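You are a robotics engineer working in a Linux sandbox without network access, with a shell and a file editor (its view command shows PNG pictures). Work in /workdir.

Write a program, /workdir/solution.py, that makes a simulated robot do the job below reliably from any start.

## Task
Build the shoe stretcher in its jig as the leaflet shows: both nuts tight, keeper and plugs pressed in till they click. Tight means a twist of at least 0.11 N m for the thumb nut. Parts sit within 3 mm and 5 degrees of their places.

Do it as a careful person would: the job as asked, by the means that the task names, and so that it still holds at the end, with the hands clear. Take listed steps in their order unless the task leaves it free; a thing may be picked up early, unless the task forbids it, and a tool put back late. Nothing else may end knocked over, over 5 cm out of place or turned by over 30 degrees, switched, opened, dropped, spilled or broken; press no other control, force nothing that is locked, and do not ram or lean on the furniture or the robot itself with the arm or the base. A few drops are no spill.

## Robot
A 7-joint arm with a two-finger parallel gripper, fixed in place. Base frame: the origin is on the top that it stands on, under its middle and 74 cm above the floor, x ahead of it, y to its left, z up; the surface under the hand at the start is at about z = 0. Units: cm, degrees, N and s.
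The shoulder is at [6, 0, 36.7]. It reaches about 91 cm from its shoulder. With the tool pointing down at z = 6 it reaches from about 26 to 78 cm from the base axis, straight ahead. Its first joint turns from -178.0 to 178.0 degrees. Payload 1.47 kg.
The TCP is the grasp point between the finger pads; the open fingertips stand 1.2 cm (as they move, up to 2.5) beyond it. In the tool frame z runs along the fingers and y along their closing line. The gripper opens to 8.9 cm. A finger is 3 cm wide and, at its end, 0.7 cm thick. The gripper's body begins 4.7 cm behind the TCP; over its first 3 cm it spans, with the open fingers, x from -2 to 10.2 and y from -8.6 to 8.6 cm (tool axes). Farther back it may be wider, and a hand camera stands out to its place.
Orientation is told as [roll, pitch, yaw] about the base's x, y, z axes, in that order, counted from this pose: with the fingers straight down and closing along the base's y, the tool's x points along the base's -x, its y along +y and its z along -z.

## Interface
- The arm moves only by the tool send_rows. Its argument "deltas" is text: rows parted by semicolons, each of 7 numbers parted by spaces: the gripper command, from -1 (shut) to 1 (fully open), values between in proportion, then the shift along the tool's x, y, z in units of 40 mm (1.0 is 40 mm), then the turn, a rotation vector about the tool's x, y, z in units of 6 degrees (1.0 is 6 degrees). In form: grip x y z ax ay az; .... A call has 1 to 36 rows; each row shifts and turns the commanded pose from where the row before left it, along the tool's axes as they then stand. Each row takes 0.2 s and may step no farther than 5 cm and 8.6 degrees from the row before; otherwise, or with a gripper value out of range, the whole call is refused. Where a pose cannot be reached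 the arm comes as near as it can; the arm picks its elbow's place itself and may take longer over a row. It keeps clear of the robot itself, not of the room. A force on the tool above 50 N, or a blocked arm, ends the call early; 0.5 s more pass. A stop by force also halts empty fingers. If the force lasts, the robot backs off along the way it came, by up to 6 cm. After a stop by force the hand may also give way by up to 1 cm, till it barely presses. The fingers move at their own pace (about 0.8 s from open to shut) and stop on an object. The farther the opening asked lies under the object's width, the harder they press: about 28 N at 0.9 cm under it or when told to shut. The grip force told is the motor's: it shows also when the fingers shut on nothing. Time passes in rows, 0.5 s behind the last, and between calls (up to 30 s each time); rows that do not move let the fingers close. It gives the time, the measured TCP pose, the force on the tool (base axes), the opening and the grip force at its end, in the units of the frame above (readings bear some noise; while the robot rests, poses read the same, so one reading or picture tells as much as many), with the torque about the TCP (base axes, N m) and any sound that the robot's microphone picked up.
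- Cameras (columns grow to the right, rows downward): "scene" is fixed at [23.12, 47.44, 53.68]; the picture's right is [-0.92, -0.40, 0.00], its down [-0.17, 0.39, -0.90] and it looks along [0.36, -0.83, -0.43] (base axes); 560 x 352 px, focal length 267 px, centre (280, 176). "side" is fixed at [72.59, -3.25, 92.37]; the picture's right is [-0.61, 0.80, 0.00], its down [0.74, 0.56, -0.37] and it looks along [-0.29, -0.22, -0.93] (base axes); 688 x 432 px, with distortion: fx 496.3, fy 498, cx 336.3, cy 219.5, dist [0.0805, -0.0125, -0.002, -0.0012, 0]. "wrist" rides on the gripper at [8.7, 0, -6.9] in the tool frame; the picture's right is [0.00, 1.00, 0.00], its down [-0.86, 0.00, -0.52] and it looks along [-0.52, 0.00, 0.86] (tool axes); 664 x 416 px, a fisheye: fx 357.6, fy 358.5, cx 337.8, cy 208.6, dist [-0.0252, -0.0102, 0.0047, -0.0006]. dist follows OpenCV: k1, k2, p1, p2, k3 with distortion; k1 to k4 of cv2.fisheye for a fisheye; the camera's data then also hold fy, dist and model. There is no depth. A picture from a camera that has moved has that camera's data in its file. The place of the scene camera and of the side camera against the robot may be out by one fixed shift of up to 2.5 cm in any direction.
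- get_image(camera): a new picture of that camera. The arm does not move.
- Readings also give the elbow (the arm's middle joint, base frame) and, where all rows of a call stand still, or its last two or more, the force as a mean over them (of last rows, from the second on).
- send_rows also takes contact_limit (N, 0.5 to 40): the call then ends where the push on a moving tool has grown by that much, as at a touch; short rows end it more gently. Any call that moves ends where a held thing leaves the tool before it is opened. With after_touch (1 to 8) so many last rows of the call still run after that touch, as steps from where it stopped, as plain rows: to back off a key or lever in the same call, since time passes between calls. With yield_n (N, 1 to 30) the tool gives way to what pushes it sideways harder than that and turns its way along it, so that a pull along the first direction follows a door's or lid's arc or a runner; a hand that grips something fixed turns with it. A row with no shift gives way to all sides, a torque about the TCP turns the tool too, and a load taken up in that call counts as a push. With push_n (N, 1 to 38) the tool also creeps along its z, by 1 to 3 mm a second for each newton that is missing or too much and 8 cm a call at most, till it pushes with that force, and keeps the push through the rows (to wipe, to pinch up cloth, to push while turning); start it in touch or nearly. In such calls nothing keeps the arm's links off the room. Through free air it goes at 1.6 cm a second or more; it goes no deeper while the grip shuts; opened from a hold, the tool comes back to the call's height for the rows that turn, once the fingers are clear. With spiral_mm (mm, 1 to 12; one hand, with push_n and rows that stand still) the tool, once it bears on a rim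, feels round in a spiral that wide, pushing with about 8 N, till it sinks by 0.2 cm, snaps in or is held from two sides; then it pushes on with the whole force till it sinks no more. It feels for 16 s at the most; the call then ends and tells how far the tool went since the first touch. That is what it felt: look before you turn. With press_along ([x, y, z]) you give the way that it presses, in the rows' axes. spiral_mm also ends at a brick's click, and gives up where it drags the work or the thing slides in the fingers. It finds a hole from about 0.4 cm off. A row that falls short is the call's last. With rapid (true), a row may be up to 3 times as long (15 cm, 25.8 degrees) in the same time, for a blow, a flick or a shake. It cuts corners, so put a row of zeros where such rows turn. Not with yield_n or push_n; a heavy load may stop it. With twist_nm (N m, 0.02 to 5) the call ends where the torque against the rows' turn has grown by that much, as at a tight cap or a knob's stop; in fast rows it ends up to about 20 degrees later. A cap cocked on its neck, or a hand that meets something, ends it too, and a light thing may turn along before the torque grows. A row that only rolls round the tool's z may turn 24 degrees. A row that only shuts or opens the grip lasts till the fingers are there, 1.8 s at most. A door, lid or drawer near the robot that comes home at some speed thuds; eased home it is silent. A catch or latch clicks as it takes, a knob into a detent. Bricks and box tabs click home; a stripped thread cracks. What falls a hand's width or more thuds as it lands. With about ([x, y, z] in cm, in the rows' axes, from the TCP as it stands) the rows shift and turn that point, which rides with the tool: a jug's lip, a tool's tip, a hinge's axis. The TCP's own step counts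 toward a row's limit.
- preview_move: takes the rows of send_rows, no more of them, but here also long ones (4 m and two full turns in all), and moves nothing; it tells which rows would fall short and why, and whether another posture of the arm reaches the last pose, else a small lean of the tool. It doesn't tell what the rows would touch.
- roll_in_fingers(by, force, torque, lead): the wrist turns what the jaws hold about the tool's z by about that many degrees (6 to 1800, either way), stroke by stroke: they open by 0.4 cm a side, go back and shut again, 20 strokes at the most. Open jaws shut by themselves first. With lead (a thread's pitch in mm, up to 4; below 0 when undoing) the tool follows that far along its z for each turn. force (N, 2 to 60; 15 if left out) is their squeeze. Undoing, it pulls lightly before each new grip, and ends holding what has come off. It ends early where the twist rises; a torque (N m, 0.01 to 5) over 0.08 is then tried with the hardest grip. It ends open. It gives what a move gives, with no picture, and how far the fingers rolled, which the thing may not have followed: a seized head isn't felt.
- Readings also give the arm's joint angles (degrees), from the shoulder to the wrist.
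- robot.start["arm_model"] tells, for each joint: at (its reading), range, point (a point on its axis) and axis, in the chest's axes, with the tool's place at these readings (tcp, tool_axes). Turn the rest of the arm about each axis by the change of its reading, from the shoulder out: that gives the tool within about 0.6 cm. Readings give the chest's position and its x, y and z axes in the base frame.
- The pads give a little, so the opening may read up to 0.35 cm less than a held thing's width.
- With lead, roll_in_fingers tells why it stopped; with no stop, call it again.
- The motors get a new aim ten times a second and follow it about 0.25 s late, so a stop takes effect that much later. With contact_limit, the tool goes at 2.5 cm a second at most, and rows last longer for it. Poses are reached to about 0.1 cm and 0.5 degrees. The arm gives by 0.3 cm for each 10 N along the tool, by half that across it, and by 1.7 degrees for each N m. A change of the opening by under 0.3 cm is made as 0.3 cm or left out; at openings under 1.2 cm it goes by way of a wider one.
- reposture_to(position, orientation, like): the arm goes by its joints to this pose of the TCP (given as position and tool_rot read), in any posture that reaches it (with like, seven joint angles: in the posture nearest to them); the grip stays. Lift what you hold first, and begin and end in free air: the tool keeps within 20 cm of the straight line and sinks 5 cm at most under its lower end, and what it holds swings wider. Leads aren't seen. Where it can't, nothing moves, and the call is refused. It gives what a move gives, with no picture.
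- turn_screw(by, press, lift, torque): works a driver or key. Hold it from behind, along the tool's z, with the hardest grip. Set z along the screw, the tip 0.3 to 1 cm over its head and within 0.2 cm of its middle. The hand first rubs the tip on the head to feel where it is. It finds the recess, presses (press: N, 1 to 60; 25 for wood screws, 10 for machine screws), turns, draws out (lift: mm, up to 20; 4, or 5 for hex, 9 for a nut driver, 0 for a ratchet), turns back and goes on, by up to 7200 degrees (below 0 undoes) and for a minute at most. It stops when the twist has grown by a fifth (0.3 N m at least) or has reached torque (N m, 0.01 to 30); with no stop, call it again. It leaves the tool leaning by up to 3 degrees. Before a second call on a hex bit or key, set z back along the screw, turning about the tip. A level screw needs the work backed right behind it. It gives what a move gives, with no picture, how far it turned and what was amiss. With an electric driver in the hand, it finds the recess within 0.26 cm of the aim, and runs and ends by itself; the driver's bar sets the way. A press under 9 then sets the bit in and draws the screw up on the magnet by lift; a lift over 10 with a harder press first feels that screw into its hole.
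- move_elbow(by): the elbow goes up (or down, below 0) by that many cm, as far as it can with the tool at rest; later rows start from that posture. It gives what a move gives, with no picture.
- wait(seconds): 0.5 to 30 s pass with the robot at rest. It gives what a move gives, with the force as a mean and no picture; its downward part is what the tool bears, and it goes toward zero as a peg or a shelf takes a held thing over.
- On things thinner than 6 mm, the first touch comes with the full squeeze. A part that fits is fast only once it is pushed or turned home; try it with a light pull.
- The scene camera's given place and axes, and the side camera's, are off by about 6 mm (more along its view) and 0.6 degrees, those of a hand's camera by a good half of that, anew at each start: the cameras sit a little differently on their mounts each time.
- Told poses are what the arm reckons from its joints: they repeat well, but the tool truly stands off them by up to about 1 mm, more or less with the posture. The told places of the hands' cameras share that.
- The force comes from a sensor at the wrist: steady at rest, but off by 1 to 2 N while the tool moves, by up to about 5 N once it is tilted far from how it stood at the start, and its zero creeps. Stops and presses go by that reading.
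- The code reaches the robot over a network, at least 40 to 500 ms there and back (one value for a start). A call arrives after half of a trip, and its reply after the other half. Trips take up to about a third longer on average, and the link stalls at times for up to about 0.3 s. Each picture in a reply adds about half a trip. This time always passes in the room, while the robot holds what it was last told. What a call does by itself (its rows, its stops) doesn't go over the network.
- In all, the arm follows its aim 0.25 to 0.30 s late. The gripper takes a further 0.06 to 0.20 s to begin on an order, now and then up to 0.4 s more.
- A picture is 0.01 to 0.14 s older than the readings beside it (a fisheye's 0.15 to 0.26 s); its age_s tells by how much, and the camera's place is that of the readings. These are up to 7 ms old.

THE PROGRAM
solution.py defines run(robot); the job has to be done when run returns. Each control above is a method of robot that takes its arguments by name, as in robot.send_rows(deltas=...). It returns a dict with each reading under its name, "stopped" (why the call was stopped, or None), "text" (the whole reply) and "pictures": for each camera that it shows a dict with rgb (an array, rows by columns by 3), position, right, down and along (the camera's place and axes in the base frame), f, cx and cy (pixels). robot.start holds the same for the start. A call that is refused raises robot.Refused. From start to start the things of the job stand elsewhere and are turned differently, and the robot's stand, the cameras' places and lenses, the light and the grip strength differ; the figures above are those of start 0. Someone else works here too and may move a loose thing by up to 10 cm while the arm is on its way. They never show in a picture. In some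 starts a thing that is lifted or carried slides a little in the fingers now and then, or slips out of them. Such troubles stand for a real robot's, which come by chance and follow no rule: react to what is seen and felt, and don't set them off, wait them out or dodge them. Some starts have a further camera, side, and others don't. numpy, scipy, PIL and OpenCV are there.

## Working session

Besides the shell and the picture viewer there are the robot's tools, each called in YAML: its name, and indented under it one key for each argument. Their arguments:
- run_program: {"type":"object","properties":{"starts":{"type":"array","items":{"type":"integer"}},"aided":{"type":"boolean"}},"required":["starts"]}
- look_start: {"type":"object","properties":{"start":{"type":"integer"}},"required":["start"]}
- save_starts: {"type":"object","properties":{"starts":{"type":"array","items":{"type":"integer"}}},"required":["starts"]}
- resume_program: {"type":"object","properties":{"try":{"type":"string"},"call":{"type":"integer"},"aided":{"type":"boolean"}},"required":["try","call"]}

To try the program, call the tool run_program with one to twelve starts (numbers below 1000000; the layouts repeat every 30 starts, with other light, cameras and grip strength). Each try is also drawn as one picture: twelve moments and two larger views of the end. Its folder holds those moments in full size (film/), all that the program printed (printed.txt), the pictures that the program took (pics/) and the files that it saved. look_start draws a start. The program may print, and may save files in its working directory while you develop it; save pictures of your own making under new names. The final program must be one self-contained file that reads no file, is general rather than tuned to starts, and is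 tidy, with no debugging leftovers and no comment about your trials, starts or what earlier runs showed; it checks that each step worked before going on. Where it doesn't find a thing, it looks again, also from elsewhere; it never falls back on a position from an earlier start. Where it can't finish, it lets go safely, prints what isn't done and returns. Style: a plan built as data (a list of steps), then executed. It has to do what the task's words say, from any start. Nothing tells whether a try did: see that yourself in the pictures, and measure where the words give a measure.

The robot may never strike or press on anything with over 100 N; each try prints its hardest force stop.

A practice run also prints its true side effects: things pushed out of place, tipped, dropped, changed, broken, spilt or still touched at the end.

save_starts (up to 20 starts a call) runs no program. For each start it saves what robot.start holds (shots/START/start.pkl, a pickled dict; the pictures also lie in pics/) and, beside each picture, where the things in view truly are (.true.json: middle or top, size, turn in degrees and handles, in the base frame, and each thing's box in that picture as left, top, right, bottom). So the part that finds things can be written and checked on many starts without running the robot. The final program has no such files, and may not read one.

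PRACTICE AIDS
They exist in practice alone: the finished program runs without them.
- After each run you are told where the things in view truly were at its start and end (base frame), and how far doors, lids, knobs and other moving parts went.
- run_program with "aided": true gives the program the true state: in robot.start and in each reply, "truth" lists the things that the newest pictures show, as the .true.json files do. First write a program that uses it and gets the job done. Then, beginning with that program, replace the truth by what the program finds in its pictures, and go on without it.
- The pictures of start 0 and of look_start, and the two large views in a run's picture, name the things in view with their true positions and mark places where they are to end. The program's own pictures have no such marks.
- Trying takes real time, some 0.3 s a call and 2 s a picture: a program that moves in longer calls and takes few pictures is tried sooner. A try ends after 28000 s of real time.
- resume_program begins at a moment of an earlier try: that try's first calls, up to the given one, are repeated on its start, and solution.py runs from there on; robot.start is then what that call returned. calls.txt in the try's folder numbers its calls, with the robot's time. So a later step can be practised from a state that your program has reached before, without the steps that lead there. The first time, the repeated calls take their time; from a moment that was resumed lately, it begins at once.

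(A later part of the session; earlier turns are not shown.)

```bash
cd /workdir; cat dev/src/35_shapes.py dev/src/40_space.py
```

```text
# ---------------------------------------------------------------- the things' shapes

@dataclass
class Grip:
    """A place to pinch a thing. The jaws close along `across`, or in any direction square to `around`.

    The fingertips reach one of `depths` beyond the centre. A `rough` grip only serves to shift the thing.
    """
    centre: tuple
    width: float
    pieces: tuple
    across: np.ndarray = None
    around: np.ndarray = None
    depths: tuple = (0.6, 0.4, 0.25)
    rough: float = 0.0


@dataclass(eq=False)
class Shape:
    """Convex pieces with the colour that outlines them, dark holes that face up, and points of known colour."""
    name: str
    pieces: list
    centre: tuple
    holes: np.ndarray = field(default_factory=lambda: np.zeros((0, 3)))
    samples: list = field(default_factory=list)
    grips: list = field(default_factory=list)
    rests: tuple = (0,)
    round: bool = False
    alike: list = field(default_factory=lambda: [np.eye(4)])

    def __post_init__(self):
        self.centre, self.holes = np.array(self.centre, float), np.array(self.holes, float)
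        self.points = np.concatenate([piece for piece, _ in self.pieces])
        self.size = np.linalg.norm(self.points - self.centre, axis=1).max()
        self.colour = self.pieces[0][1]


HALF_TURNS = [np.eye(4), flat(0, 0, 0, np.pi)]


def lying(*levels, count=16):
    """A round piece about the x axis, from (radius, x) pairs."""
    return turned(*levels, count=count)[:, [2, 0, 1]]


def toe_shape(side):
    """A toe half; its rounded side faces side * y."""
    def section(x, top):
        width = np.interp(x, [-8.25, 0.5, 2.1, 3.7, 4.7, 5.7, 6.75, 7.45, 8.25], [2.6, 3.55, 3.6, 3.47, 3.29, 2.95, 2.35, 1.66, 0.4])
        return [(x, side * (y - 1.8), z) for y, z in
                [(0, 0), (width, 0), (width, top - 1.2), (0.88 * width, top - 0.35), (0.62 * width, top), (0, top)]]

    def loft(*stations):
        return np.concatenate([section(x, top) for x, top in stations]), None

    mirror = np.array([1, side, 1])
    stud = np.array([5.55, -0.5, 0]) * mirror
    top = np.r_[box((-7.6, -5.4), (-1.3, -0.2), [2.6]), box((-4.1, -1.9), (-1.3, 0), [4.0]), box((1.2, 3.4, 4.6), (-1.3, 0.6), [2.6])]
    return Shape('toe half', [loft((-8.25, 2.6), (0.5, 2.6), (2.1, 2.6), (3.7, 2.6), (4.7, 2.6), (5.7, 2.6), (6.95, 2.6), (8.25, 1.8)),
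                              loft((-4.75, 4.0), (-1.35, 4.0), (0.75, 2.6)),
                              (turned((0.21, 2.6), (0.21, 4.3), count=8, at=stud), 'steel')],
                 (-0.7, -0.2 * side, 1.5), np.array([(-3.03, -0.49, 4.07), (-6.43, -0.59, 2.67), (2.17, -0.1, 2.67)]) * mirror,
                 [(top * mirror, 'wood', 1.0)],
                 [Grip((2.0, 0, 1.25), 3.6, (0, 1), across=Y),
                  Grip((-2.6, -0.15 * side, 1.6), 3.3, (0, 1), across=Y, rough=0.3),
                  Grip((-6.0, -0.35 * side, 1.3), 3.0, (0, 1), across=Y, rough=1.5),
                  Grip(stud + Z * 3.6, 0.42, (2,), around=Z, rough=3.0)])


def heel_shape():
    back = ring(2.7, 0, 24)[6:19]
    top = box((-1.3, -0.2, 2.1), (-1.9, -1.1, 1.1, 1.9), [4.5])
    return Shape('heel block', [(prism(np.r_[back, [(2.7, -2.7, 0), (2.7, 2.7, 0)]], 0, 4.5), None)], (0.3, 0, 2.2),
                 [(0.9, 1.6, 4.57), (0.9, -1.6, 4.57)],
                 [(top, 'wood', 1.2), (box((3.3, 3.8), (-2, -1, 1, 2), [4.5]), 'wood', -0.3),
                  (box((-1.5, -0.5, 0.5, 1.5), [0], [4.5]), 'spot', 0.3)],
                 [Grip((1.0, 0, 3.0), 5.4, (0,), across=Y, depths=(1.2, 0.4)),
                  Grip((0, 0, 2.2), 5.4, (0,), across=X, depths=(1.0, 0.4))])


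def spindle_shape():
    yoke = np.array([(8.0, -0.85), (9.25, -2.9), (10.8, -2.9), (10.8, 2.9), (9.25, 2.9), (8.0, 0.85)])
    cuts = np.r_[np.linspace(-7.7, 0.3, 5), np.linspace(1.4, 8.0, 5)]
    rod = [(lying((0.41, a), (0.41, b), count=12), 'steel') for a, b in zip(cuts, cuts[1:]) if b != 1.4]
    pins = [(turned((0.27, -0.6), (0.27, -1.2), (0.17, -1.45), count=8, at=(9.9, y)), None) for y in (-2.1, 2.1)]
    return Shape('spindle', [(lying((0.95, -10.8), (1.25, -10.5), (1.25, -8.6), (0.7, -7.7)), 'red'),
                             (lying((1.48, 0.35), (1.48, 1.35), count=20), 'brass'), (prism(yoke, 0.6, 0.6), 'steel'),
                             (prism(yoke, -0.6, 0.55), None)] + rod + pins, (0.85, 0, 0),
                 samples=[(box([-9.4], [0], [0]), 'red', 1.0), (box([0.85], (-0.9, 0, 0.9), [0]), 'brass', 1.5),
                          (box((-6, -4, -2, 3, 5, 7), [0], [0]), 'steel', 1.0), (box((9.3, 10.3), (-2.2, -1, 1, 2.2), [0.6]), 'steel', 1.0)],
                 grips=[Grip((x, 0, 0), 0.8, tuple(range(4, 12)), around=X, depths=(0.9, 0.5), rough=max(0, -0.3 * x))
                        for x in (3.3, 4.8, -1.7, -3.5, -5.3)])


def link_shape():
    end = ring(0.9, 0, 20)[:11]
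    outline = np.r_[end + 2.2 * Y, -end - 2.2 * Y]
    return Shape('toe link', [(prism(outline, 0.3, 0.4), 'steel'), (prism(outline, 0, 0.3), None)], (0, 0, 0.2),
                 [(0, 2.2, 0.36), (0, -2.2, 0.36)], alike=HALF_TURNS,
                 grips=[Grip((0, 0, 0.2), 1.8, (0, 1), across=X, depths=(0.45, 0.3, 0.1)),
                        Grip((0, 0, 0.2), 6.2, (0, 1), across=Y, depths=(0.45, 0.3, 0.1), rough=1.0)])


TOES = {side: toe_shape(side) for side in (1, -1)}
HEEL, SPINDLE, LINK = heel_shape(), spindle_shape(), link_shape()
KEEPER = Shape('keeper', [(box((-0.9, 0.9), (-2.3, 2.3), (1.0, 1.7)), 'brass')]
               + [(turned((0.27, 1.0), (0.27, 0.25), (0.17, 0), count=10, at=(0, y)), 'brass') for y in (-1.6, 1.6)],
               (0, 0, 1.3), rests=(0, 53, 90, 180), alike=HALF_TURNS,
               grips=[Grip((0, 0, 1.35), 1.8, (0, 1, 2), across=X), Grip((0, 0, 1.35), 4.6, (0, 1, 2), across=Y)])
NUT = Shape('thumb nut', [(turned((0.76, 0), (0.85, 0.09), (0.85, 0.91), (0.76, 1.0)), 'brass')], (0, 0, 0.5), [(0, 0, 1.0)],
            rests=(0, 90), round=True, alike=[np.eye(4), pose(Z, DOWN)], grips=[Grip((0, 0, 0.5), 1.7, (0,), around=Z)])
PLUG = Shape('plug', [(turned((0.95, 1.0), (0.95, 1.68), (0.58, 2.0)), 'black'),
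                      (turned((0.28, 1.0), (0.28, 0.25), (0.17, 0), count=10), 'black')], (0, 0, 1.42),
             rests=(0, 53, 90, 139, 180), round=True, grips=[Grip((0, 0, 1.35), 1.9, (0, 1), around=Z)])
SPACER, KNURLED_NUT, SLEEVE = (Shape(name, [(turned((radius, 0), (radius, top)), colour)], (0, 0, top / 2), round=True)
                               for name, radius, top, colour in [('spacer', 1.4, 1.4, 'brass'), ('knurled nut', 1.7, 1.4, 'black'),
                                                                 ('sleeve', 2.8, 5.0, 'red')])
BOARD = Shape('parts board', [(box((-21.75, 21.75), (-6.75, 6.75), (0.75, 0.8)), 'wood')]
              + [(box(x, y, (0.8, top)), None) for x, y, top in [
                  ((-19.35, -2.15), (3.8, 5.6), 2.1), ((-11.25, -9.25), (-4.7, -1.7), 2.55), ((0.65, 2.75), (-4.4, -2.0), 2.4),
                  ((8.1, 9.4), (-1.15, 1.7), 1.7), ((17.9, 19.25), (-2.05, 2.65), 2.1)]], (0, 0, 0.8),
              [(x, 4.72, 2.15) for x in (-18.55, -13.35, -8.15, -2.95)] + [(18.6, y, 2.15) for y in (-1.27, 1.93)],
              [(np.r_[box(np.arange(-21, 22, 3), (-6.1, 6.1), [0.8]), box((-21, 21), np.arange(-6, 7), [0.8])], 'wood', 1.0),
               (np.r_[box(np.arange(-21, 22, 3), (-7.6, 7.4), [0.8]), box((-22.6, 22.6), np.arange(-6, 7), [0.8])], 'wood', -1.0)])
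LEAN = turn(X * rad(63))
LEAFLET = Shape('leaflet', [(box((-21, 21), (0, 9), [0]) @ LEAN.T, 'steel')], (0, 0, 0), samples=[
    (np.r_[box(np.arange(-20, 21, 2), [0.6], [0]), box((-20.4, 20.4), np.arange(1, 9), [0])] @ LEAN.T, 'steel', 1.0),
    (np.r_[box(np.arange(-20, 21, 2), [-0.6], [0]), box((-21.8, 21.8), np.arange(1, 9), [0])] @ LEAN.T, 'steel', -1.0)])


# ---------------------------------------------------------------- free space

def filled(corners, step):
    """Points on the edges and faces of a box given by its 8 corners, in the order of box()."""
    c = corners.reshape(2, 2, 2, 3)
    counts = [max(2, math.ceil(np.linalg.norm(e - c[0, 0, 0]) / step) + 1) for e in (c[1, 0, 0], c[0, 1, 0], c[0, 0, 1])]
    share = np.stack(np.meshgrid(*(np.linspace(0, 1, n) for n in counts), indexing='ij'), -1).reshape(-1, 3)
    share = share[((share == 0) | (share == 1)).any(1)]
    weights = np.stack([1 - share, share], -1)
    return np.einsum('ni,nj,nk,ijkd->nd', weights[:, 0], weights[:, 1], weights[:, 2], c)


def finger_points(opening, narrowest=None, margin=0.1):
    """Points on the fingers, over the way that they close from `opening` to `narrowest`."""
    inner = (opening if narrowest is None else narrowest) / 2
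    half, tip = opening / 2, max(tip_depth(opening), tip_depth(2 * inner))
    points = np.r_[filled(box((-1.5 - margin, 1.5 + margin), (inner, half + 0.7 + margin), (tip, tip - 1.5)), 0.45),
                   filled(box((-1.5 - margin, 1.5 + margin), (inner, half + 1.3 + margin), (tip - 1.5, tip - 4.0)), 0.8)]
    return np.r_[points, points * (1, -1, 1)]


def body_points(opening):
    """Points on the fingers' links, the gripper's body and the camera."""
    half, tip = opening / 2, tip_depth(opening)
    return np.concatenate([filled(box((-1.6, 1.6), (-half - 2.2, half + 2.2), (tip - 4.0, tip - 5.6)), 1.6),
                           filled(box((-2, 2), (-half - 4.2, half + 4.2), (tip - 5.9, -8.0)), 1.8),
                           filled(box((6.8, 10.4), (-2.2, 2.2), (-4.7, -10.0)), 1.8),
                           filled(box((3.0, 9.0), (-1.2, 1.2), (-8.5, -13.0)), 1.8),
                           filled(box((-3.0, 3.0), (-6.0, 6.0), (-8.0, -11.0)), 2.0)]
                          + [ring(4.8, z, 14) for z in np.arange(-11, -26, -2.5)])


BOWL = np.r_[ring(1.0, 0, 12), ring(0.87, -0.5, 10), ring(0.5, -0.87, 6), [-Z]]


def link_points(points):
    """Points on the undersides of the forearm and the wrist, from the joints' points of many postures."""
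    elbow, wrist, head = points[:, 3], points[:, 5], points[:, 6]
    balls = [(elbow + (wrist - elbow) * s, 7.5) for s in np.linspace(0, 1, 6)] + [((wrist + head) / 2, 6.0)]
    return np.concatenate([centre[:, None] + radius * BOWL for centre, radius in balls], 1)


class Heights:
    """The height of whatever stands at each spot of the bench."""

    CORNER, CELL, SHAPE = np.array([-40.0, -90.0]), 0.125, (1440, 1200)

    def __init__(self, floor=0.0, cells=None):
        self.cells = np.full(self.SHAPE, floor, np.float32) if cells is None else cells
        self.coarse = None

    def copy(self):
        return Heights(cells=self.cells.copy())

    def add(self, points, top=None, sunk=False):
        """Enters a convex piece, as high as its highest point; sunk: a hollow with its floor at `top`."""
        hull = cv2.convexHull(np.float32((points[:, :2] - self.CORNER) / self.CELL))[:, 0]
        low = np.clip(np.floor(hull.min(0)).astype(int), 0, self.SHAPE[::-1])
        high = np.clip(np.ceil(hull.max(0)).astype(int) + 1, 0, self.SHAPE[::-1])
        patch = self.cells[low[1]:high[1], low[0]:high[0]]
        if patch.size:
            mask = np.zeros(patch.shape, np.uint8)
            cv2.fillConvexPoly(mask, np.int32((hull - low) * 16), 1, shift=4)
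            top = points[:, 2].max() if top is None else top
            patch[mask > 0] = top if sunk else np.maximum(patch[mask > 0], top)
        self.coarse = None

    def at(self, points, wide=False):
        """Heights under points; wide: the greatest within about 1 cm."""
        cells, size = self.cells, self.CELL
        if wide:
            if self.coarse is None:
                self.coarse = cv2.dilate(np.ascontiguousarray(cv2.dilate(cells, np.ones((5, 5)))[::4, ::4]), np.ones((3, 3)))
            cells, size = self.coarse, 4 * size
        index = np.rint((points[..., :2] - self.CORNER) / size).astype(int)
        return cells[np.clip(index[..., 1], 0, cells.shape[0] - 1), np.clip(index[..., 0], 0, cells.shape[1] - 1)]

    def room(self, points, wide=False):
        """The least height of each set of points over what is under them."""
        return (points[..., 2] - self.at(points, wide)).min(-1)


def robot_stand():
    """The raised plate that carries the arm, the arm's own column and the post behind it."""
    return [box(*PLATE), ring(6.5, 44.0, 16, (6, 0)), ring(4.5, 90.0, 12, (-10, 17))]


def leaflet_steps(T):
    """Boxes that cover a leaning leaflet and its stand."""
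    return [apply(T, box((-21.4, 21.4), (y - 0.3, 20), [min(27, 2 * y + 1.6)])) for y in np.arange(0, 14, 0.5)]


NEXT_JOB = [box((44.5, 95), (-5, 24), [5.5]), box((52, 95), (-8, 24), [18]), box((43, 95), (23, 50), [27])]
```

```bash
cd /workdir; cat dev/src/45_find.py
```

```text
# ---------------------------------------------------------------- fitting a shape to pictures

LOOSE = np.array([2.0, 2.0, 2.0, 0.5, 0.5, 0.5])
LEVEL = np.array([2.0, 2.0, 0.1, 0.004, 0.004, 0.5])


def outline(shape, T, view):
    """For each coloured piece: its colour, points of its outline that no other piece covers, and their normals."""
    hulls = []
    for piece, colour in shape.pieces:
        pixels = np.float32(view.project(apply(T, piece)))
        order = cv2.convexHull(pixels, returnPoints=False)[:, 0]
        sides = np.roll(pixels[order], -1, 0) - pixels[order]
        hulls.append((piece[order], pixels[order], unit(sides[:, ::-1] * (1, -1)), np.linalg.norm(sides, axis=1), colour))
    for corners, _, normals, lengths, colour in hulls:
        if colour is None:
            continue
        ends = np.cumsum(lengths)
        count = int(np.clip(ends[-1] / 2.5, 10, 60))
        at = (np.arange(count) + 0.5) * ends[-1] / count
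        side = np.searchsorted(ends, at)
        share = (1 - (ends[side] - at) / lengths[side])[:, None]
        points = corners[side] + share * (np.roll(corners, -1, 0)[side] - corners[side])
        beyond = view.project(apply(T, points)) + 1.5 * normals[side]
        free = view.sees(apply(T, points))
        for _, pixels, outward, _, other in hulls:
            if other is not None:
                free &= ((beyond[:, None] - pixels) * outward).sum(2).max(1) > 0.5
        if free.any():
            yield colour, points[free], normals[side][free]


def edge_marks(shape, T, view, reach):
    """Outline points with the pixels where their edges are found, the normals there, and how clear each edge is."""
    span = max(2.0, round(reach * view.scale(apply(T, shape.centre))))
    steps = np.arange(-span - 2, span + 2.1, 0.5)
    for colour, points, normals in outline(shape, T, view):
        pixels = view.project(apply(T, points))
        line = pixels[:, None] + steps[:, None] * normals[:, None]
        match, clear = view.read(view.layer(colour), line), view.read(view.clear, line)
        change = np.linalg.norm(ndimage.gaussian_filter1d(view.read(view.rgb, line), 1.4, axis=1, order=1, mode='nearest'), axis=2)
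        border = np.maximum(match[:, :-8], match[:, 1:-7]) * (1 - 0.85 * match[:, 8:]) * clear[:, :-8] * clear[:, 8:]
        best = (np.sqrt(change[:, 4:-4]) * border * (1 - 0.3 * (steps[4:-4] / span) ** 2)).argmax(1)
        rows = np.arange(len(best))
        before, peak, after = (change[rows, best + 4 + k] for k in (-1, 0, 1))
        offset = steps[best + 4] + np.clip(0.25 * (before - after) / np.minimum(before - 2 * peak + after, -1e-3), -0.5, 0.5)
        yield points, pixels + offset[:, None] * normals, normals, border[rows, best] * np.minimum(1, peak / 2.5)


HOLE_CELL = 0.04
HOLE_RADII = np.hypot(*np.meshgrid(*[np.arange(-13, 14) * HOLE_CELL] * 2))
HOLE_DISC, HOLE_RIM = soft((0.29 - HOLE_RADII) / 0.015), soft((0.09 - abs(HOLE_RADII - 0.44)) / 0.015)
HOLE_FILTER = np.float32(HOLE_RIM / HOLE_RIM.sum() - HOLE_DISC / HOLE_DISC.sum())


def hole_marks(holes, T, view, reach):
    """The same for holes: two marks for each, one across and one down the picture."""
    count = int(max(reach, 0.2) / HOLE_CELL)
    steps = np.arange(-count - 13, count + 14) * HOLE_CELL
    grid = np.stack(np.meshgrid(steps, steps, [0.0]), -1)[:, :, 0]
    for hole in holes:
        if unit(view.eye - apply(T, hole)) @ T[:3, 2] < 0.3 or not view.sees(apply(T, hole + ring(0.45, 0, 4))).all():
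            continue
        patch = view.read(view.layer('bright'), view.project(apply(T, hole + grid)))
        depth = cv2.matchTemplate(patch - patch.mean(), HOLE_FILTER, cv2.TM_CCORR)
        likeness = cv2.matchTemplate(patch, HOLE_FILTER, cv2.TM_CCOEFF_NORMED)
        row, col = np.unravel_index((np.minimum(depth, 0.6) * np.maximum(likeness, 0))[1:-1, 1:-1].argmax(), (2 * count - 1,) * 2)
        near = likeness[row:row + 3, col:col + 3]
        fine = [np.clip(0.5 * (a - c) / min(a - 2 * b + c, -1e-6), -1, 1) for a, b, c in (near[1], near[:, 1])]
        found = view.project(apply(T, hole + np.r_[(np.array([col, row]) + fine + 1 - count) * HOLE_CELL, 0]))
        clarity = soft((depth[row + 1, col + 1] - 0.1) / 0.02) * soft((near[1, 1] - 0.62) / 0.04)
        yield np.array([hole, hole]), np.array([found, found]), np.eye(2), np.full(2, clarity)


def fit(shape, T, views, spread=LOOSE, reaches=(0.6, 0.35, 0.2, 0.12), axes=np.eye(3), holes=None):
    """Refines a pose, held to the given one by `spread` along and about `axes`. Also gives the share of marks that agree."""
    start, holes = T, shape.holes if holes is None else holes
    prior = np.kron(np.eye(2), axes.T) / np.asarray(spread)[:, None]
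    agreed = 0.0
    for reach in reaches:
        centre, rows = apply(T, shape.centre), []
        for view in views:
            for marks, worth in ((list(edge_marks(shape, T, view, reach)), 16.0), (list(hole_marks(holes, T, view, reach)), None)):
                if marks:
                    points, found, normals, clarity = (np.concatenate(part) for part in zip(*marks))
                    points = apply(T, points)
                    pixels = view.project(points)
                    slope = np.stack([((view.project(points + 0.01 * e) - pixels) * normals).sum(1) / 0.01 for e in np.eye(3)], 1)
                    weight = np.full(len(points), min(1.0, worth / len(points)) if worth else 2.0)
                    rows.append((np.c_[slope, np.cross(points - centre, slope)], ((found - pixels) * normals).sum(1), clarity,
                                 weight, np.full(len(points), view.scale(centre))))
        if not rows:
            return T, 0.0
        J, miss, clarity, weight, scale = (np.concatenate(part) for part in zip(*rows))
        gone = np.r_[centre - apply(start, shape.centre), turn_of(T[:3, :3] @ start[:3, :3].T)]
        noise, step = np.hypot(0.35, 0.025 * scale), np.zeros(6)
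        for tolerance in np.maximum(np.array([1.0, 0.6, 0.35, 0.25])[:, None] * reach * scale, 1.5 * noise):
            w = weight * clarity / noise ** 2 / (1 + ((miss - J @ step) / tolerance) ** 2) ** 1.5
            step = np.linalg.solve(J.T @ (J * w[:, None]) + prior.T @ prior, J.T @ (w * miss) - prior.T @ prior @ gone)
        T = pose(centre + step[:3], turn(step[3:])) @ shifted(T, -centre)
        agreed = np.average(np.minimum(1, 1.6 * clarity) * soft(6 - 2 * abs(miss - J @ step) / noise), weights=weight)
    return T, agreed


def likeness(shape, poses, views):
    """How well the pictures show a shape's sample colours and holes, for each pose."""
    score = 0.0
    for points, layer, weight in shape.samples + [(hole[None], 'spot', 2.0 / len(shape.holes)) for hole in shape.holes]:
        world = apply(poses, points)
        values = np.array([view.value(layer, world, np.nan) for view in views])
        count = np.isfinite(values).sum(0)
        score = score + weight * ((np.nansum(values, 0) + 0.1) / (count + 0.3)).mean(-1)
    return score


def peaks(image, least, apart):
    """Pixels of the local maxima of an image, highest first."""
    rows, cols = np.nonzero((image >= cv2.dilate(image, np.ones((apart, apart), np.uint8))) & (image > least))
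    return np.c_[cols, rows][np.argsort(-image[rows, cols])].astype(float)


def blobs(view, colour, hidden=()):
    """Pixels in the middle of patches of a colour that are at least the size of a nut."""
    scale = view.focal[0] / (1.15 * view.eye[2])
    shown = view.layer(colour) * view.clear * (1 - view.mask(hidden, 2))
    inside = cv2.distanceTransform(np.uint8(cv2.GaussianBlur(shown, (0, 0), 0.22 * scale) > 0.42), cv2.DIST_L2, 3)
    near = cv2.dilate(inside, np.ones((int(1.5 * scale),) * 2, np.uint8)) < 3.2 * scale
    return peaks(cv2.GaussianBlur(inside, (0, 0), 0.25 * scale) * near, 0.2 * scale, int(1.4 * scale) | 1)


def thinned(points, apart):
    """Indices of the points that keep a distance from all earlier ones."""
    kept = []
    for index, point in enumerate(points):
        if not kept or np.linalg.norm(points[kept] - point, axis=1).min() > apart:
            kept.append(index)
    return kept


class Patches:
    """Square cut-outs of a colour layer round a point, one for each picture and each facing its camera."""

    def __init__(self, views, colour, centre, half, cell, hidden=()):
        self.centre, self.cell, self.count = centre, cell, int(half / cell)
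        steps = np.arange(-self.count, self.count + 1) * cell
        self.cuts = []
        for view in views:
            back = unit(view.eye - centre)
            right = unit(np.cross(back, view.camera[:3, 1]))
            axes = np.c_[right, np.cross(back, right), back]
            plane = centre + np.stack(np.meshgrid(steps, steps), -1) @ axes[:, :2].T
            pixels = view.project(plane)
            known = view.sees(plane) * (1 - view.read(np.float32(view.mask(hidden, 1)), pixels))
            if known.mean() > 0.1:
                values = np.float32((2 * view.read(view.layer(colour), pixels) - 1) * known)
                self.cuts.append((values, axes, np.linalg.norm(view.eye - centre)))
        self.weights = unit([1 / distance for _, _, distance in self.cuts]) ** 2 * cell * cell

    def spots(self, points, axes, distance):
        local = (points - self.centre) @ axes
        return local[..., :2] * (distance / (distance - local[..., 2:])) / self.cell

    def stamps(self, shape, poses, axes, distance, count):
        """Silhouettes of the shape; the holes that face the camera are left out."""
        masks = np.zeros((len(poses), 2 * count + 1, 2 * count + 1), np.float32)
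        layers = [(piece, 1.0) for piece, colour in shape.pieces if colour] + [(hole + ring(0.25, 0, 8), 0.0) for hole in shape.holes]
        for piece, value in layers:
            corners = np.int32(16 * (self.spots(apply(poses, piece), axes, distance) + count))
            for mask, hull, T in zip(masks, corners, poses):
                if value or T[:3, 2] @ axes[:, 2] > 0.3:
                    cv2.fillConvexPoly(mask, cv2.convexHull(hull), value, shift=4)
        return masks

    def gain(self, shape, T):
        """The area of the colour that a pose explains, less the area that it wrongly covers."""
        return sum(weight * (self.stamps(shape, T[None], axes, distance, self.count)[0] * values).sum()
                   for weight, (values, axes, distance) in zip(self.weights, self.cuts))

    def search(self, shape, rotations, floor):
        """For each rotation: the best pose near the centre that roughly rests on the floor, and its gain."""
        poses = pose(self.centre - rotations @ shape.centre, rotations)
        count = int(shape.size / self.cell) + 2
        shifts = box(*[np.arange(-1.6, 1.61, 0.16)] * 2, np.arange(-1.6, 1.61, 0.2))
        gains = np.zeros((len(poses), len(shifts)), np.float32)
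        for weight, (values, axes, distance) in zip(self.weights, self.cuts):
            at = np.clip(np.rint(self.spots(self.centre + shifts, axes, distance)).astype(int) + self.count - count,
                         0, 2 * (self.count - count))
            for row, mask in zip(gains, self.stamps(shape, poses, axes, distance, count)):
                row += weight * cv2.matchTemplate(values, mask, cv2.TM_CCORR)[at[:, 1], at[:, 0]]
        low = apply(poses, shape.points)[..., 2].min(1)[:, None] + shifts[:, 2]
        gains -= 0.4 * np.maximum(low - floor.at(self.centre + shifts, True) - 0.2, 0) + np.maximum(-low - 0.2, 0)
        best = gains.argmax(1)
        return shifted(poses, shifts[best]), gains[np.arange(len(poses)), best]


def attitudes(shape, fine):
    """Rotations in which a thing may lie, and for each whether it is one of its rests on a level floor."""
    tilts = [(tilt, 0) for tilt in shape.rests]
    if fine and shape.round and shape.grips:
        tilts += [(tilt, 1) for tilt in (25, 45, 70, 115, 158) if tilt < max(shape.rests)]
    if fine and shape is KEEPER:
        tilts += [(tilt, lean) for tilt in (0, 25, 53, 90, 135, 180) for lean in (-22, 1, 22)]
    out = []
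    for tilt, lean in tilts:
        level = tilt % 180 == 0 and abs(lean) < 2
        yaws = [0] if shape.round and level else np.arange(0, 180 if level else 360, 15 if fine else 24)
        out += [(turn(Z * rad(yaw)) @ turn(X * rad(lean)) @ turn(Y * rad(tilt)), lean == 0) for yaw in yaws]
    return np.array([rotation for rotation, _ in out]), np.array([rest for _, rest in out])


def unsupported(shape, T, floor):
    """How far a pose floats over the floor or sinks into it."""
    points = apply(T, shape.points)
    under = floor.at(points[:, None] + ring(0.25, 0, 6))
    return max((points[:, 2] - under.max(1)).min() - 0.1, 0) + max((under.min(1) - points[:, 2]).max() - 0.1, 0)


def levelled(shape, T, views, floor):
    """A pose that is all but upright on a level floor, refitted to stand on it; any other pose as it is."""
    under = floor.at(apply(T, shape.points))
    if tilt_of(T) > rad(3) or np.ptp(under) > 0.05 or abs(T[2, 3] - under[0]) > 0.3:
        return T
    return fit(shape, flat(*T[:2, 3], under[0], yaw_of(T)), views, np.r_[1, 1, 0.01, 1e-3, 1e-3, 0.1], (0.2, 0.12))[0]


def find_small(shapes, point, views, floor, hidden=(), fine=False):
    """The shape and pose that best explain the patch of colour at a point, with the share of its outline that agrees."""
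    found = []
    for colour in {shape.colour for shape in shapes}:
        kin = [shape for shape in shapes if shape.colour == colour]
        size = max(shape.size for shape in kin)
        coarse, sharp = (Patches(views, colour, point, size + 2.6, cell, hidden) for cell in (0.14, 0.07))
        for shape in kin if coarse.cuts else []:
            rotations, rests = attitudes(shape, fine)
            poses, gains = coarse.search(shape, rotations, floor)
            order = np.argsort(-gains - 0.02 * rests)
            axes = rotations[order][:, :, 2] if shape.round else np.c_[rotations[order][:, :, 2], abs(rotations[order][:, :, 1])]
            tried = [order[k] for k in thinned(axes, 0.5)[:5 if fine else 1]]
            tried += [k for k in order if fine and rests[k] and rotations[k, 2, 2] ** 2 > 0.99][:2]
            for k in (k for k in set(tried) if gains[k] > max(0.5, 0.6 * gains.max())):
                axes = turn(Z * yaw_of(pose(rotation=rotations[k] @ turn(Z * np.pi / 2))))
                spread = np.r_[1, 1, 1, 0.01, 0.01, 0.3] if rests[k] else np.r_[1, 1, 1, 0.25, 0.25, 0.3]
                T, agreed = fit(shape, poses[k], views, spread, (0.35, 0.2, 0.12) if fine else (0.3, 0.2), axes)
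                gain = sharp.gain(shape, T) - 0.5 * min(unsupported(shape, T, floor), 0.6) + 0.06 * rests[k] + 0.3 * agreed
                found.append((gain, shape, T, agreed))
    return max(found, key=lambda entry: entry[0])[1:] if found else (None, None, 0.0)


def silhouette(shape, T, views):
    """How well a wooden thing's silhouette is filled with wood and bounded by edges, from 0 to 1."""
    inside, rim = [[0.0]], [[0.0]]
    for view in views:
        mask = view.mask([apply(T, piece) for piece, _ in shape.pieces])
        inside.append(view.layer('wood')[mask * view.clear > 0])
        rim.append(view.layer('edge')[(mask - cv2.erode(mask, None)) * view.clear > 0])
    return 0.5 * (np.concatenate(inside).mean() + np.concatenate(rim).mean())


def find_by_holes(shapes, views, floor, wanted):
    """Upright poses of wooden things, as (score, shape, pose), found from the dark spots that may be their first hole."""
    anchors = []
    for view in views:
        woody = cv2.blur(view.layer('wood'), (int(1.2 * view.focal[0] / view.eye[2]),) * 2) > 0.35
        spots = peaks(cv2.GaussianBlur(view.layer('spot'), (0, 0), 1.0) * view.clear * woody, 0.3, 5)[:150]
        for base in (0.0, 0.8, POCKET_FLOOR, JIG_TOP):
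            points = view.at_height(spots, base + shapes[0].holes[0, 2])
            levels = floor.at(points[:, None] + np.r_[ring(1.5, 0, 6), ring(0, 0, 1)])
            anchors.append(points[wanted(points) & (abs(levels - base).min(1) < 0.05)])
    anchors = np.concatenate(anchors)
    anchors = anchors[thinned(anchors, 0.12)]
    found = []
    for shape in shapes if len(anchors) else []:
        rotations = turn(rad(np.arange(0, 360, 2 if shape.size > 5 else 4))[:, None] * Z)
        poses = pose(anchors[:, None] - rotations @ shape.holes[0], rotations)
        hint = sum(view.value('spot', apply(poses, shape.holes[1:]), 0.2).sum(-1) for view in views)
        poses = poses[np.arange(len(poses))[:, None], np.argsort(-hint, axis=1)[:, :10]].reshape(-1, 4, 4)
        scores = likeness(shape, poses, views)
        order = np.argsort(-scores)[:60]
        for k in order[thinned(apply(poses[order], box((-2, 2), [0], [0])).reshape(-1, 6), 1.0)[:4]]:
            T, agreed = fit(shape, poses[k], views, np.r_[1, 1, 0.5, 0.02, 0.02, 0.2], (0.4, 0.25))
            found.append((likeness(shape, T[None], views)[0] + agreed + 3 * silhouette(shape, T, views)
                          - unsupported(shape, T, floor), shape, T))
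    return sorted(found, key=lambda entry: -entry[0])


def find_spindle(views, wanted):
    """The spindle's pose, found from the red patches that may be its knob; and the share of its outline that agrees."""
    knobs = np.concatenate([view.at_height(blobs(view, 'red'), z) for view in views for z in (1.3, 2.2, 3.1, 4.0)])
    knobs = knobs[wanted(knobs)]
    if not len(knobs):
        return None, 0.0
    yaw, pitch = (v.ravel()[:, None] for v in np.meshgrid(rad(np.arange(0, 360, 2.5)), rad([-12, -6, 0, 6, 12])))
    rotations = turn(yaw * Z) @ turn(pitch * Y)
    poses = pose(knobs[thinned(knobs, 0.4)][:, None] + 9.4 * rotations[:, :, 0], rotations).reshape(-1, 4, 4)
    hint = sum(view.value('brass', apply(poses, [SPINDLE.centre]), 0.3)[:, 0] for view in views)
    poses = poses[np.argsort(-hint)[:400]]
    T = fit(SPINDLE, poses[likeness(SPINDLE, poses, views).argmax()], views, reaches=(0.8, 0.5))[0]
    return fit_spindle(T, views)


def fit_spindle(T, views, rolls=(0, -25, 25, -50, 50)):
    """Refines the spindle's pose from several rolls about its rod."""
    fits = [fit(SPINDLE, T @ pose(rotation=turn(X * rad(roll))), views, reaches=(0.5, 0.3, 0.2, 0.12)) for roll in rolls]
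    return max(fits, key=lambda entry: entry[1] - 0.03 * tilt_of(entry[0]))


def find_fixture(shape, jig, views, xs, ys):
    """The pose of the board or the leaflet, which stand near a given place beside the jig."""
    x, y, yaw = (v.ravel() for v in np.meshgrid(xs, ys, rad([-4.5, -3, -1.5, 0, 1.5, 3, 4.5])))
    poses = jig @ pose(np.c_[x, y, 0 * x], turn(yaw[:, None] * Z))
    scores = likeness(shape, poses, views)
    if scores.max() < 0.4:
        return None
    return fit(shape, poses[scores.argmax()], views, np.r_[1, 1, 0.01, 1e-4, 1e-4, 0.05], (0.8, 0.5, 0.3))[0]




def spot_small(shapes, views, floor, hidden, wanted):
    """All small things of one colour that the pictures show at wanted places, as (shape, pose, agreement)."""
    points = []
    for view in sorted(views, key=lambda view: view.eye[2]):
        pixels = blobs(view, shapes[0].colour, hidden)
        near = view.at_height(pixels, 1.5)
        near = view.at_height(pixels, floor.at(near, True) + shapes[0].centre[2] * 0.7)
        points.append(near[wanted(near) & view.sees(near) & (np.linalg.norm(near - view.eye, axis=1) < 62)])
    points, found = np.concatenate(points), []
    for point in points[thinned(points, 1.2)]:
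        if all(np.linalg.norm((apply(T, shape.centre) - point)[:2]) > min(shape.size, 1.5) for shape, T, _ in found):
            near = sorted((view for view in views if view.sees(point)), key=lambda view: -view.scale(point))[:3]
            shape, T, agreed = find_small(shapes, point, near, floor, hidden)
            if agreed > 0.4 and all(np.linalg.norm(apply(T, shape.centre) - apply(U, other.centre)) > 1.2 for other, U, _ in found):
                found.append((shape, T, agreed))
    return found
```

```bash
cd /workdir; cat dev/src/50_hand.py dev/src/55_bench.py dev/src/60_grasp.py
```

```text
# ---------------------------------------------------------------- moving the hand

class Hand:
    """Moves the hand by rows and keeps track of where it is."""

    def __init__(self, robot):
        self.robot, self.chain = robot, Chain(robot.start)
        self.lens = Lens()
        self.command, self.asked = 1.0, FULL_OPENING
        self.load = np.zeros((0, 3))
        self.heard = ''
        self.note(robot.start)
        self.aim = self.pose

    def note(self, reply):
        self.reply = reply
        self.pose = pose(reply['position'], Rotation.from_euler('xyz', reply['tool_rot'], degrees=True).as_matrix() @ DOWN)
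        self.joints, self.opening = rad(reply['joint angles']), reply['width']
        self.force = np.array(reply['ft_force'], float)
        self.heard += ' '.join(line for line in reply['text'].lower().splitlines() if 'sound' in line or 'heard' in line)
        return reply

    def rows(self, poses, step=4.0, swing=rad(8)):
        rows, last = [], self.aim
        for goal in poses:
            far, angle = gap(last, goal)
            count = max(1, math.ceil(far / step), math.ceil(angle / swing))
            for T in between(last, goal, np.arange(1, count + 1) / count):
                move = inv(last) @ T
                rows.append([self.command, *move[:3, 3] / 4, *turn_of(move[:3, :3]) / rad(6)])
                last = T
        return rows

    def send(self, rows, **options):
        text = '; '.join(' '.join('%.5f' % v for v in row) for row in rows)
        return self.note(self.robot.send_rows(deltas=text, **options))

    def follow(self, poses, step=4.0, swing=rad(8), **options):
        """Goes through the poses in straight lines; tells whether it came to the last one unhindered."""
        rows = self.rows(poses, step, swing)
        for first in range(0, len(rows), 36):
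            if self.send(rows[first:first + 36], **options)['stopped']:
                self.aim = self.pose
                return False
        far, angle = gap(self.pose, poses[-1])
        arrived = far < 0.3 and angle < rad(1.5)
        self.aim = between(poses[-1], self.pose, [0.3])[0] if arrived else self.pose
        return arrived

    def rise(self, height, step=2.0):
        return self.follow([shifted(self.aim, Z * height)], step)

    def set_opening(self, opening):
        self.asked = float(np.clip(opening, 0, FULL_OPENING))
        self.command = 2 * self.asked / FULL_OPENING - 1
        self.send([[self.command, 0, 0, 0, 0, 0, 0]])

    def look(self):
        picture = self.robot.get_image(camera='wrist')['pictures']['wrist']
        return View(picture, self.pose, self.opening, self.lens)

    def clearance(self, poses, q, heights, opening):
        """The least room, of fingers, load, body and arm, over the things on the bench for each pose."""
        near = np.r_[finger_points(opening)[::3], self.load]
        return np.minimum(heights.room(apply(poses, np.r_[near, body_points(opening)]), True),
                          heights.room(link_points(self.chain.forward(q)[1]), True) - 1.0)

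    def exits(self, T, q, heights):
        """Free ways up from a pose, straight or toward the middle of the arm's range, each as (poses, last posture)."""
        out = T[:2, 3] - self.chain.shoulder[:2]
        slide = np.r_[unit(out) * np.clip(np.linalg.norm(out), 38, 66) - out, 0]
        ways = [[T, T, shifted(T, Z * lift)] for lift in (0, 4, 8, 13, 20, 28, 36)]
        if np.linalg.norm(slide) > 1:
            ways += [[T, shifted(T, Z * first), shifted(T, Z * lift + slide)] for first, lift in ((0, 4), (4, 8), (8, 13), (4, 20), (8, 30))]
        fine = np.array([np.concatenate([between(a, b, np.linspace(0.2, 1, 5)) for a, b in zip(way, way[1:])]) for way in ways])
        postures, reached = self.chain.solve(fine.reshape(-1, 4, 4), q, 16)
        room = self.clearance(fine.reshape(-1, 4, 4), postures, heights, self.opening).reshape(-1, 10)
        free = reached.reshape(-1, 10).all(1) & ((np.arange(len(ways)) < 7) | (room[:, 5:].min(1) > 0.8))
        return [(way[1:], last) for way, last, ok in zip(ways, postures[9::10], free) if ok]

    def route(self, goal, q_goal, heights, margin=2.0):
        """Poses that lead up, over whatever is in the way, and down to the goal; None if there are none."""
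        q_now, reached = self.chain.solve(self.aim[None])
        if not reached[0]:
            q_now = self.chain.solve(self.aim[None], self.joints * (1, 1, 0, 1, 1, 1, 1))[0]
        starts = self.exits(self.aim, q_now[0], heights) or [([self.aim], q_now[0])]
        ends = self.exits(goal, q_goal, heights)
        pairs = sorted(((a, b) for a in starts for b in ends),
                       key=lambda p: gap(self.aim, p[0][0][-1])[0] + gap(goal, p[1][0][-1])[0] + max(p[0][0][-1][2, 3], p[1][0][-1][2, 3]))
        for (up, qa), (down, qb) in pairs:
            count = max(2, math.ceil((abs(qb - qa) * (2.2, 2.2, 1, 1.6, 1, 1, 1)).max() / rad(7)))
            q = qa + (qb - qa) * np.linspace(0, 1, count + 1)[:, None]
            over = self.chain.forward(q)[0]
            if self.clearance(over, q, heights, self.opening).min() > margin:
                way = [self.aim] + up + list(over[1:-1]) + down[::-1] + [goal]
                return [b for a, b in zip(way, way[1:]) if max(gap(a, b)) > 1e-3]
        return None

    def travel(self, goal, q_goal, heights, opening=None):
        """Goes to a pose through free air; an empty hand may first be given an opening."""
        if opening is not None and abs(opening - self.asked) > 0.05:
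            self.set_opening(opening)
        for _ in range(3):
            way = self.route(goal, q_goal, heights)
            if way is None:
                way = self.route(goal, q_goal, heights, 0.5)
            if way is None:
                raise Trouble('no free way for the hand')
            if not way or self.follow(way):
                return self.straighten(heights)
            if self.reply['stopped']:
                raise Trouble('stopped on the way: %s' % self.reply['stopped'])
            self.straighten(heights, rad(10))
        raise Trouble('the hand does not come to its place')

    def straighten(self, heights, astray=rad(35)):
        """Brings an arm that has gone astray back to the elbow-up posture, where it is in free air."""
        q, reached = self.chain.solve(self.pose[None])
        if reached[0] and abs(q[0] - self.joints).max() > astray and self.clearance(self.pose[None], q, heights, self.opening)[0] > 7:
            try:
                self.note(self.robot.reposture_to(position=self.reply['position'], orientation=self.reply['tool_rot'],
                                                  like=[float(a) for a in np.degrees(q[0])]))
            except self.robot.Refused:
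                return
            self.aim = self.pose

    def camera_poses(self, target, distance, slants, headings):
        """Tool poses from which the camera looks at the target, for each slant from the vertical and each heading."""
        slant, heading = (v.ravel() for v in np.meshgrid(slants, headings))
        axes = hand_axes(heading, rad(31.1) - slant)
        eye = target - distance * axes @ CAMERA_MOUNT[:3, 2]
        return pose(eye - axes @ CAMERA_MOUNT[:3, 3], axes)


# ---------------------------------------------------------------- what is known of the bench

SMALL = {'red': [SLEEVE], 'steel': [LINK], 'brass': [NUT, KEEPER, SPACER], 'black': [PLUG, KNURLED_NUT]}
LEAST_SCORE = {HEEL: 4.8, TOES[1]: 4.4, TOES[-1]: 4.4}


@dataclass(eq=False)
class Thing:
    shape: Shape
    pose: np.ndarray
    score: float = 0.0
    fitted: bool = False

    @property
    def middle(self):
        return apply(self.pose, self.shape.centre)

    def pieces(self, but=()):
        return [apply(self.pose, piece) for k, (piece, _) in enumerate(self.shape.pieces) if k not in but]

    def distance(self, points):
        """How far points lie from the thing's box."""
        local, corners = apply(inv(self.pose), points), self.shape.points
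        return np.linalg.norm(local - np.clip(local, corners.min(0), corners.max(0)), axis=-1)


class Bench:
    """The jig, the fixtures round it and the things that lie about."""

    def __init__(self, jig, board, leaflet):
        self.jig, self.board, self.leaflet, self.things = jig, board, leaflet, []
        self.floor = Heights()
        self.floor.add(apply(jig, prism(JIG_OUTLINE, 0, JIG_TOP)))
        for pocket in POCKETS:
            self.floor.add(apply(jig, prism(pocket, 0, 0)), POCKET_FLOOR, sunk=True)
        for piece, _ in BOARD.pieces:
            self.floor.add(apply(board, piece))
        for hole in BOARD.holes:
            self.floor.add(apply(board, hole + ring(0.45, 0, 8)), 1.0, sunk=True)
        self.on_table = [np.zeros(3), *apply(jig, box((-17, 45), (-6, 22), [0])), *apply(leaflet, box((-21, 21), [15], [0]))]
        self.fixtures = self.floor.copy()
        for piece in robot_stand() + leaflet_steps(leaflet) + [apply(jig, piece) for piece in NEXT_JOB]:
            self.fixtures.add(piece)

    def heights(self, *without):
        heights = self.fixtures.copy()
        for thing in self.things:
            for piece in [] if thing in without else thing.pieces():
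                heights.add(piece)
        return heights

    def holds(self, points):
        """Whether points lie in this job's part of the bench."""
        x, y, _ = apply(inv(self.jig), points).T
        along, behind, _ = apply(inv(self.leaflet), points).T
        return (x > -53) & (x < 45.5) & (y > -31) & (y < 44) & ((behind < 0) | (abs(along) > 21))

    def loose(self, *shapes):
        return sorted((t for t in self.things if t.shape in shapes and not t.fitted), key=lambda t: -t.score)

    def on_jig(self):
        """The loose parts that lie on the jig or over it, the biggest first."""
        def over(thing):
            x, y, _ = apply(inv(self.jig) @ thing.pose, thing.shape.points).T
            return ((abs(x) < 16.8) & (abs(y) < 5.8)).any()

        return sorted((t for t in self.things if t.shape.grips and not t.fitted and over(t)), key=lambda t: -t.shape.size)

    def overlaps(self, point, but=None):
        return any(thing.distance(point) < 0.25 for thing in self.things if thing is not but and thing.shape not in (SPINDLE, LINK))

    def hiding(self, colour, but=None):
        """Pieces of known things that could be taken for a small thing of this colour."""
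        return [piece for thing in self.things if thing is not but and (thing.fitted or thing.shape not in SMALL[colour])
                for piece, (_, own) in zip(thing.pieces(), thing.shape.pieces)
                if own == colour or own == 'steel' and colour == 'black' or own and thing.shape is SPINDLE]

    def notice_big(self, views):
        """Adds the spindle, the toe halves and the heel block where they are not known and the pictures show them."""
        known = [thing.shape for thing in self.things]
        if SPINDLE not in known:
            T, agreed = find_spindle(views, self.holds)
            if agreed > 0.35:
                self.things.append(Thing(SPINDLE, T, agreed))
        for shapes in ([toe for toe in TOES.values() if toe not in known], [HEEL] * (HEEL not in known)):
            for score, shape, T in find_by_holes(shapes, views, self.floor, self.holds) if shapes else []:
                if score > LEAST_SCORE[shape] and not self.loose(shape) and not self.overlaps(apply(T, shape.centre)):
                    self.things.append(Thing(shape, T, score))

    def notice_small(self, views, centre=None, radius=np.inf, but=None):
        """Renews the loose small things round a centre from the pictures; without a centre, only adds to them."""
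        def wanted(points):
            return self.holds(points) & (True if centre is None else np.linalg.norm((points - centre)[:, :2], axis=1) < radius)

        if centre is not None:
            heights, eyes = self.heights(), np.array([view.eye for view in views])
            for thing in self.loose(*sum(SMALL.values(), [])):
                top = thing.middle + Z * 0.5
                if (thing is not but and wanted(top[None])[0] and all(view.sees(top + ring(1.2, 0, 4)).all() for view in views)
                        and in_sight(heights, top, eyes).all()):
                    self.things.remove(thing)
        for colour, shapes in SMALL.items():
            for shape, T, agreed in spot_small(shapes, views, self.floor, self.hiding(colour), wanted):
                middle = apply(T, shape.centre)
                if not self.overlaps(middle) and all(np.linalg.norm(t.middle - middle) > 1.3 for t in self.things):
                    self.things.append(Thing(shape, T, agreed))


def in_sight(heights, point, eyes, start=1.6):
    """For each eye, whether nothing stands between it and a point."""
    line = point + unit(eyes - point)[:, None] * np.arange(start, 16, 0.4)[:, None]
    return (line[..., 2] > heights.at(line)).all(1) & np.array([not behind_stand(eye, point) for eye in eyes])

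# ---------------------------------------------------------------- choosing a grasp

SLIDES = (0, -0.6, 0.6, -1.15, 1.15)
PLAYS = ((0.7, 0.0), (0.4, 0.4), (0.24, 1.0), (0.16, 2.0))


@dataclass
class Grasp:
    """The tool's poses, postures and openings where it takes a thing and where it lets go."""
    cost: float
    grip: Grip
    pick: np.ndarray
    q_pick: np.ndarray
    opening: float
    put: np.ndarray
    q_put: np.ndarray
    release: float


def pinches(grip, up):
    """Tool poses that take a grip, in the frame of a thing in which `up` is the vertical; and a cost for each."""
    if grip.around is None:
        closings = np.array([grip.across, -grip.across])
    else:
        level = np.cross(grip.around, up)
        first = unit(level) if np.linalg.norm(level) > 0.03 else Y
        closings = turn(rad(np.arange(0, 360, 15))[:, None] * grip.around) @ first
    closings = closings[(abs(closings @ up) < 0.55) & (abs(closings[:, 2]) < 0.95)]
    y = np.repeat(closings, 36, 0)
    pitch = np.tile(rad(np.arange(0, 360, 10)), len(closings))[:, None]
    down = unit(y * y[:, 2:] - Z)
    z = np.cos(pitch) * down + np.sin(pitch) * np.cross(y, down)
    axes = np.stack([np.cross(y, z), y, z], -1)[z @ up < -0.3]
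    offsets = np.array([(slide, 0, depth - tip_depth(grip.width)) for depth in grip.depths for slide in SLIDES])
    costs = 0.5 * offsets[:, 0] ** 2 + 1.5 * (offsets[0, 2] - offsets[:, 2]) + grip.rough
    tools = pose(np.array(grip.centre) + offsets @ np.swapaxes(axes, 1, 2), axes[:, None])
    return tools.reshape(-1, 4, 4), np.tile(costs, len(axes))


def lean_cost(tools):
    """Grows as the tool leans, and faster as its closing line leaves the level."""
    return (np.arccos(np.clip(-tools[..., 2, 2], -1, 1)) / rad(40)) ** 2 + (tools[..., 2, 1] / 0.3) ** 2


def widest_play(tools, grip, open_heights, shut_heights):
    """For each tool pose: the widest opening at which the fingers are free, and its cost, infinite if there is none."""
    openings, costs = np.zeros(len(tools)), np.full(len(tools), np.inf)
    left = np.flatnonzero(shut_heights.room(apply(tools, finger_points(grip.width + 0.3, grip.width + 0.1))) > 0.12)
    for play, cost in PLAYS:
        opening = max(grip.width + 2 * play, 1.3)
        free = np.minimum(open_heights.room(apply(tools[left], finger_points(opening))),
                          shut_heights.room(apply(tools[left], finger_points(opening, grip.width + 0.3)))) > 0.12
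        openings[left[free]], costs[left[free]] = opening, cost
        left = left[~free]
    return openings, costs


def arm_cost(chain, tools, grip, heights):
    """For each tool pose: the posture, and its cost, infinite where the arm can't take it or meets something."""
    q, reached = chain.solve(tools)
    room = np.minimum(heights.room(apply(tools, body_points(grip.width + 1.0)), True),
                      heights.room(link_points(chain.forward(q)[1]), True) - 0.5)
    costs = np.maximum(2 - room, 0) + 2 * np.maximum(abs(q[:, 6]) - rad(140), 0) + 3 * np.maximum(q[:, 3] - rad(160), 0)
    return q, np.where(reached & (room > 0.4), costs, np.inf)


def with_thing(heights, thing, but=()):
    heights = heights.copy()
    for piece in thing.pieces(but):
        heights.add(piece)
    return heights


def choose_grasp(chain, heights, thing, goals, rough=False, drop=0.0, lean=rad(60)):
    """The best grasp that takes a thing to one of the goal poses, among `heights` that leave the thing out; or None.

    The hand may let go `drop` above the goal, and lean by up to `lean` there.
    """
    best, whole = None, with_thing(heights, thing)
    for grip in (grip for grip in thing.shape.grips if rough or not grip.rough):
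        holds, costs = pinches(grip, thing.pose[2, :3])
        leans = (goals[:, None, 2, :3] * -holds[:, :3, 2]).sum(-1).max(0)
        costs = costs + 0.6 * lean_cost(thing.pose @ holds) + lean_cost(goals[:, None] @ holds).min(0) * (0.6 if rough else 2.0)
        order = np.argsort(costs)
        order, rest = order[leans[order] > np.cos(lean)], with_thing(heights, thing, grip.pieces)
        for first in range(0, len(order), 150):
            batch = order[first:first + 150]
            if best and costs[batch[0]] > best.cost:
                break
            picks = thing.pose @ holds[batch]
            openings, total = widest_play(picks, grip, whole, rest)
            free = np.flatnonzero(np.isfinite(total))
            if not len(free):
                continue
            q, strain = arm_cost(chain, picks[free], grip, whole)
            total = total[free] + costs[batch[free]] + strain
            for k in np.argsort(total)[:12]:
                if total[k] < (best.cost if best else np.inf):
                    puts = goals @ holds[batch[free[k]]]
                    puts = puts[puts[:, 2, 2] < -np.cos(lean)]
                    releases, extra = widest_play(shifted(puts, Z * drop), grip, heights, heights)
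                    fit_in = np.flatnonzero(np.isfinite(extra))
                    if not len(fit_in):
                        continue
                    q_put, strain = arm_cost(chain, puts[fit_in], grip, heights)
                    extra = (0.5 * extra[fit_in] + strain + 0.05 * abs(q_put - q[k]).sum(1)
                             + lean_cost(puts[fit_in]) - lean_cost(puts).min())
                    m = extra.argmin()
                    if total[k] + extra[m] < (best.cost if best else np.inf):
                        best = Grasp(total[k] + extra[m], grip, picks[free[k]], q[k], openings[free[k]],
                                     puts[fit_in[m]], q_put[m], releases[fit_in[m]])
    return best


def equivalents(shape, T):
    """All poses in which a shape fills the same place as at T."""
    spins = [flat(0, 0, 0, yaw) for yaw in rad(np.arange(0, 360, 15))] if shape.round else [np.eye(4)]
    return np.array([T @ spin @ flip for spin in spins for flip in shape.alike])


def resting(shape, tilt, yaws):
    """Poses in which a shape rests on the plane z = 0 with its centre over the origin."""
    rotations = turn(yaws[:, None] * Z) @ turn(Y * rad(tilt))
    return pose(-(rotations @ shape.centre) * (1, 1, 0) - Z * (shape.points @ rotations[0, 2]).min(), rotations)


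def lay_bys(bench, thing, tilt, shoulder):
    """Poses on free stretches of the table, within easy reach, where a thing can wait."""
    heights = bench.heights(thing)
    heights.add(apply(bench.jig, box((-22, 19), (-8, 8), [1])))
    room = Heights(cells=cv2.distanceTransform(np.uint8(heights.cells < 0.05), cv2.DIST_L2, 5) * Heights.CELL)
    spots = box(np.arange(0, 72, 2.0), np.arange(-64, 65, 2.0), [0])
    table = cv2.convexHull(np.float32([point[:2] for point in bench.on_table]))
    spots = spots[[cv2.pointPolygonTest(table, tuple(spot[:2]), True) > -6 for spot in spots] & bench.holds(spots)]
    radius = np.linalg.norm((spots - shoulder)[:, :2], axis=1)
    usual = 0.12 * np.maximum(abs(radius - 50) - 6, 0) + 0.02 * np.linalg.norm(spots - thing.middle, axis=1)
    goals = []
    for T in resting(thing.shape, tilt, rad(np.arange(0, 360, 30))):
        free = room.at(spots[:, None] + apply(T, thing.shape.points[::3])).min(1)
        costs = np.where((free > 2.0) & (radius > 30) & (radius < 68), usual + 0.35 * np.maximum(7 - free, 0), np.inf)
        order = np.argsort(costs)[:60]
        goals += [shifted(T, spots[k]) for k in order[thinned(spots[order], 6.0)[:3]] if np.isfinite(costs[k])]
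    return np.array(goals)
```

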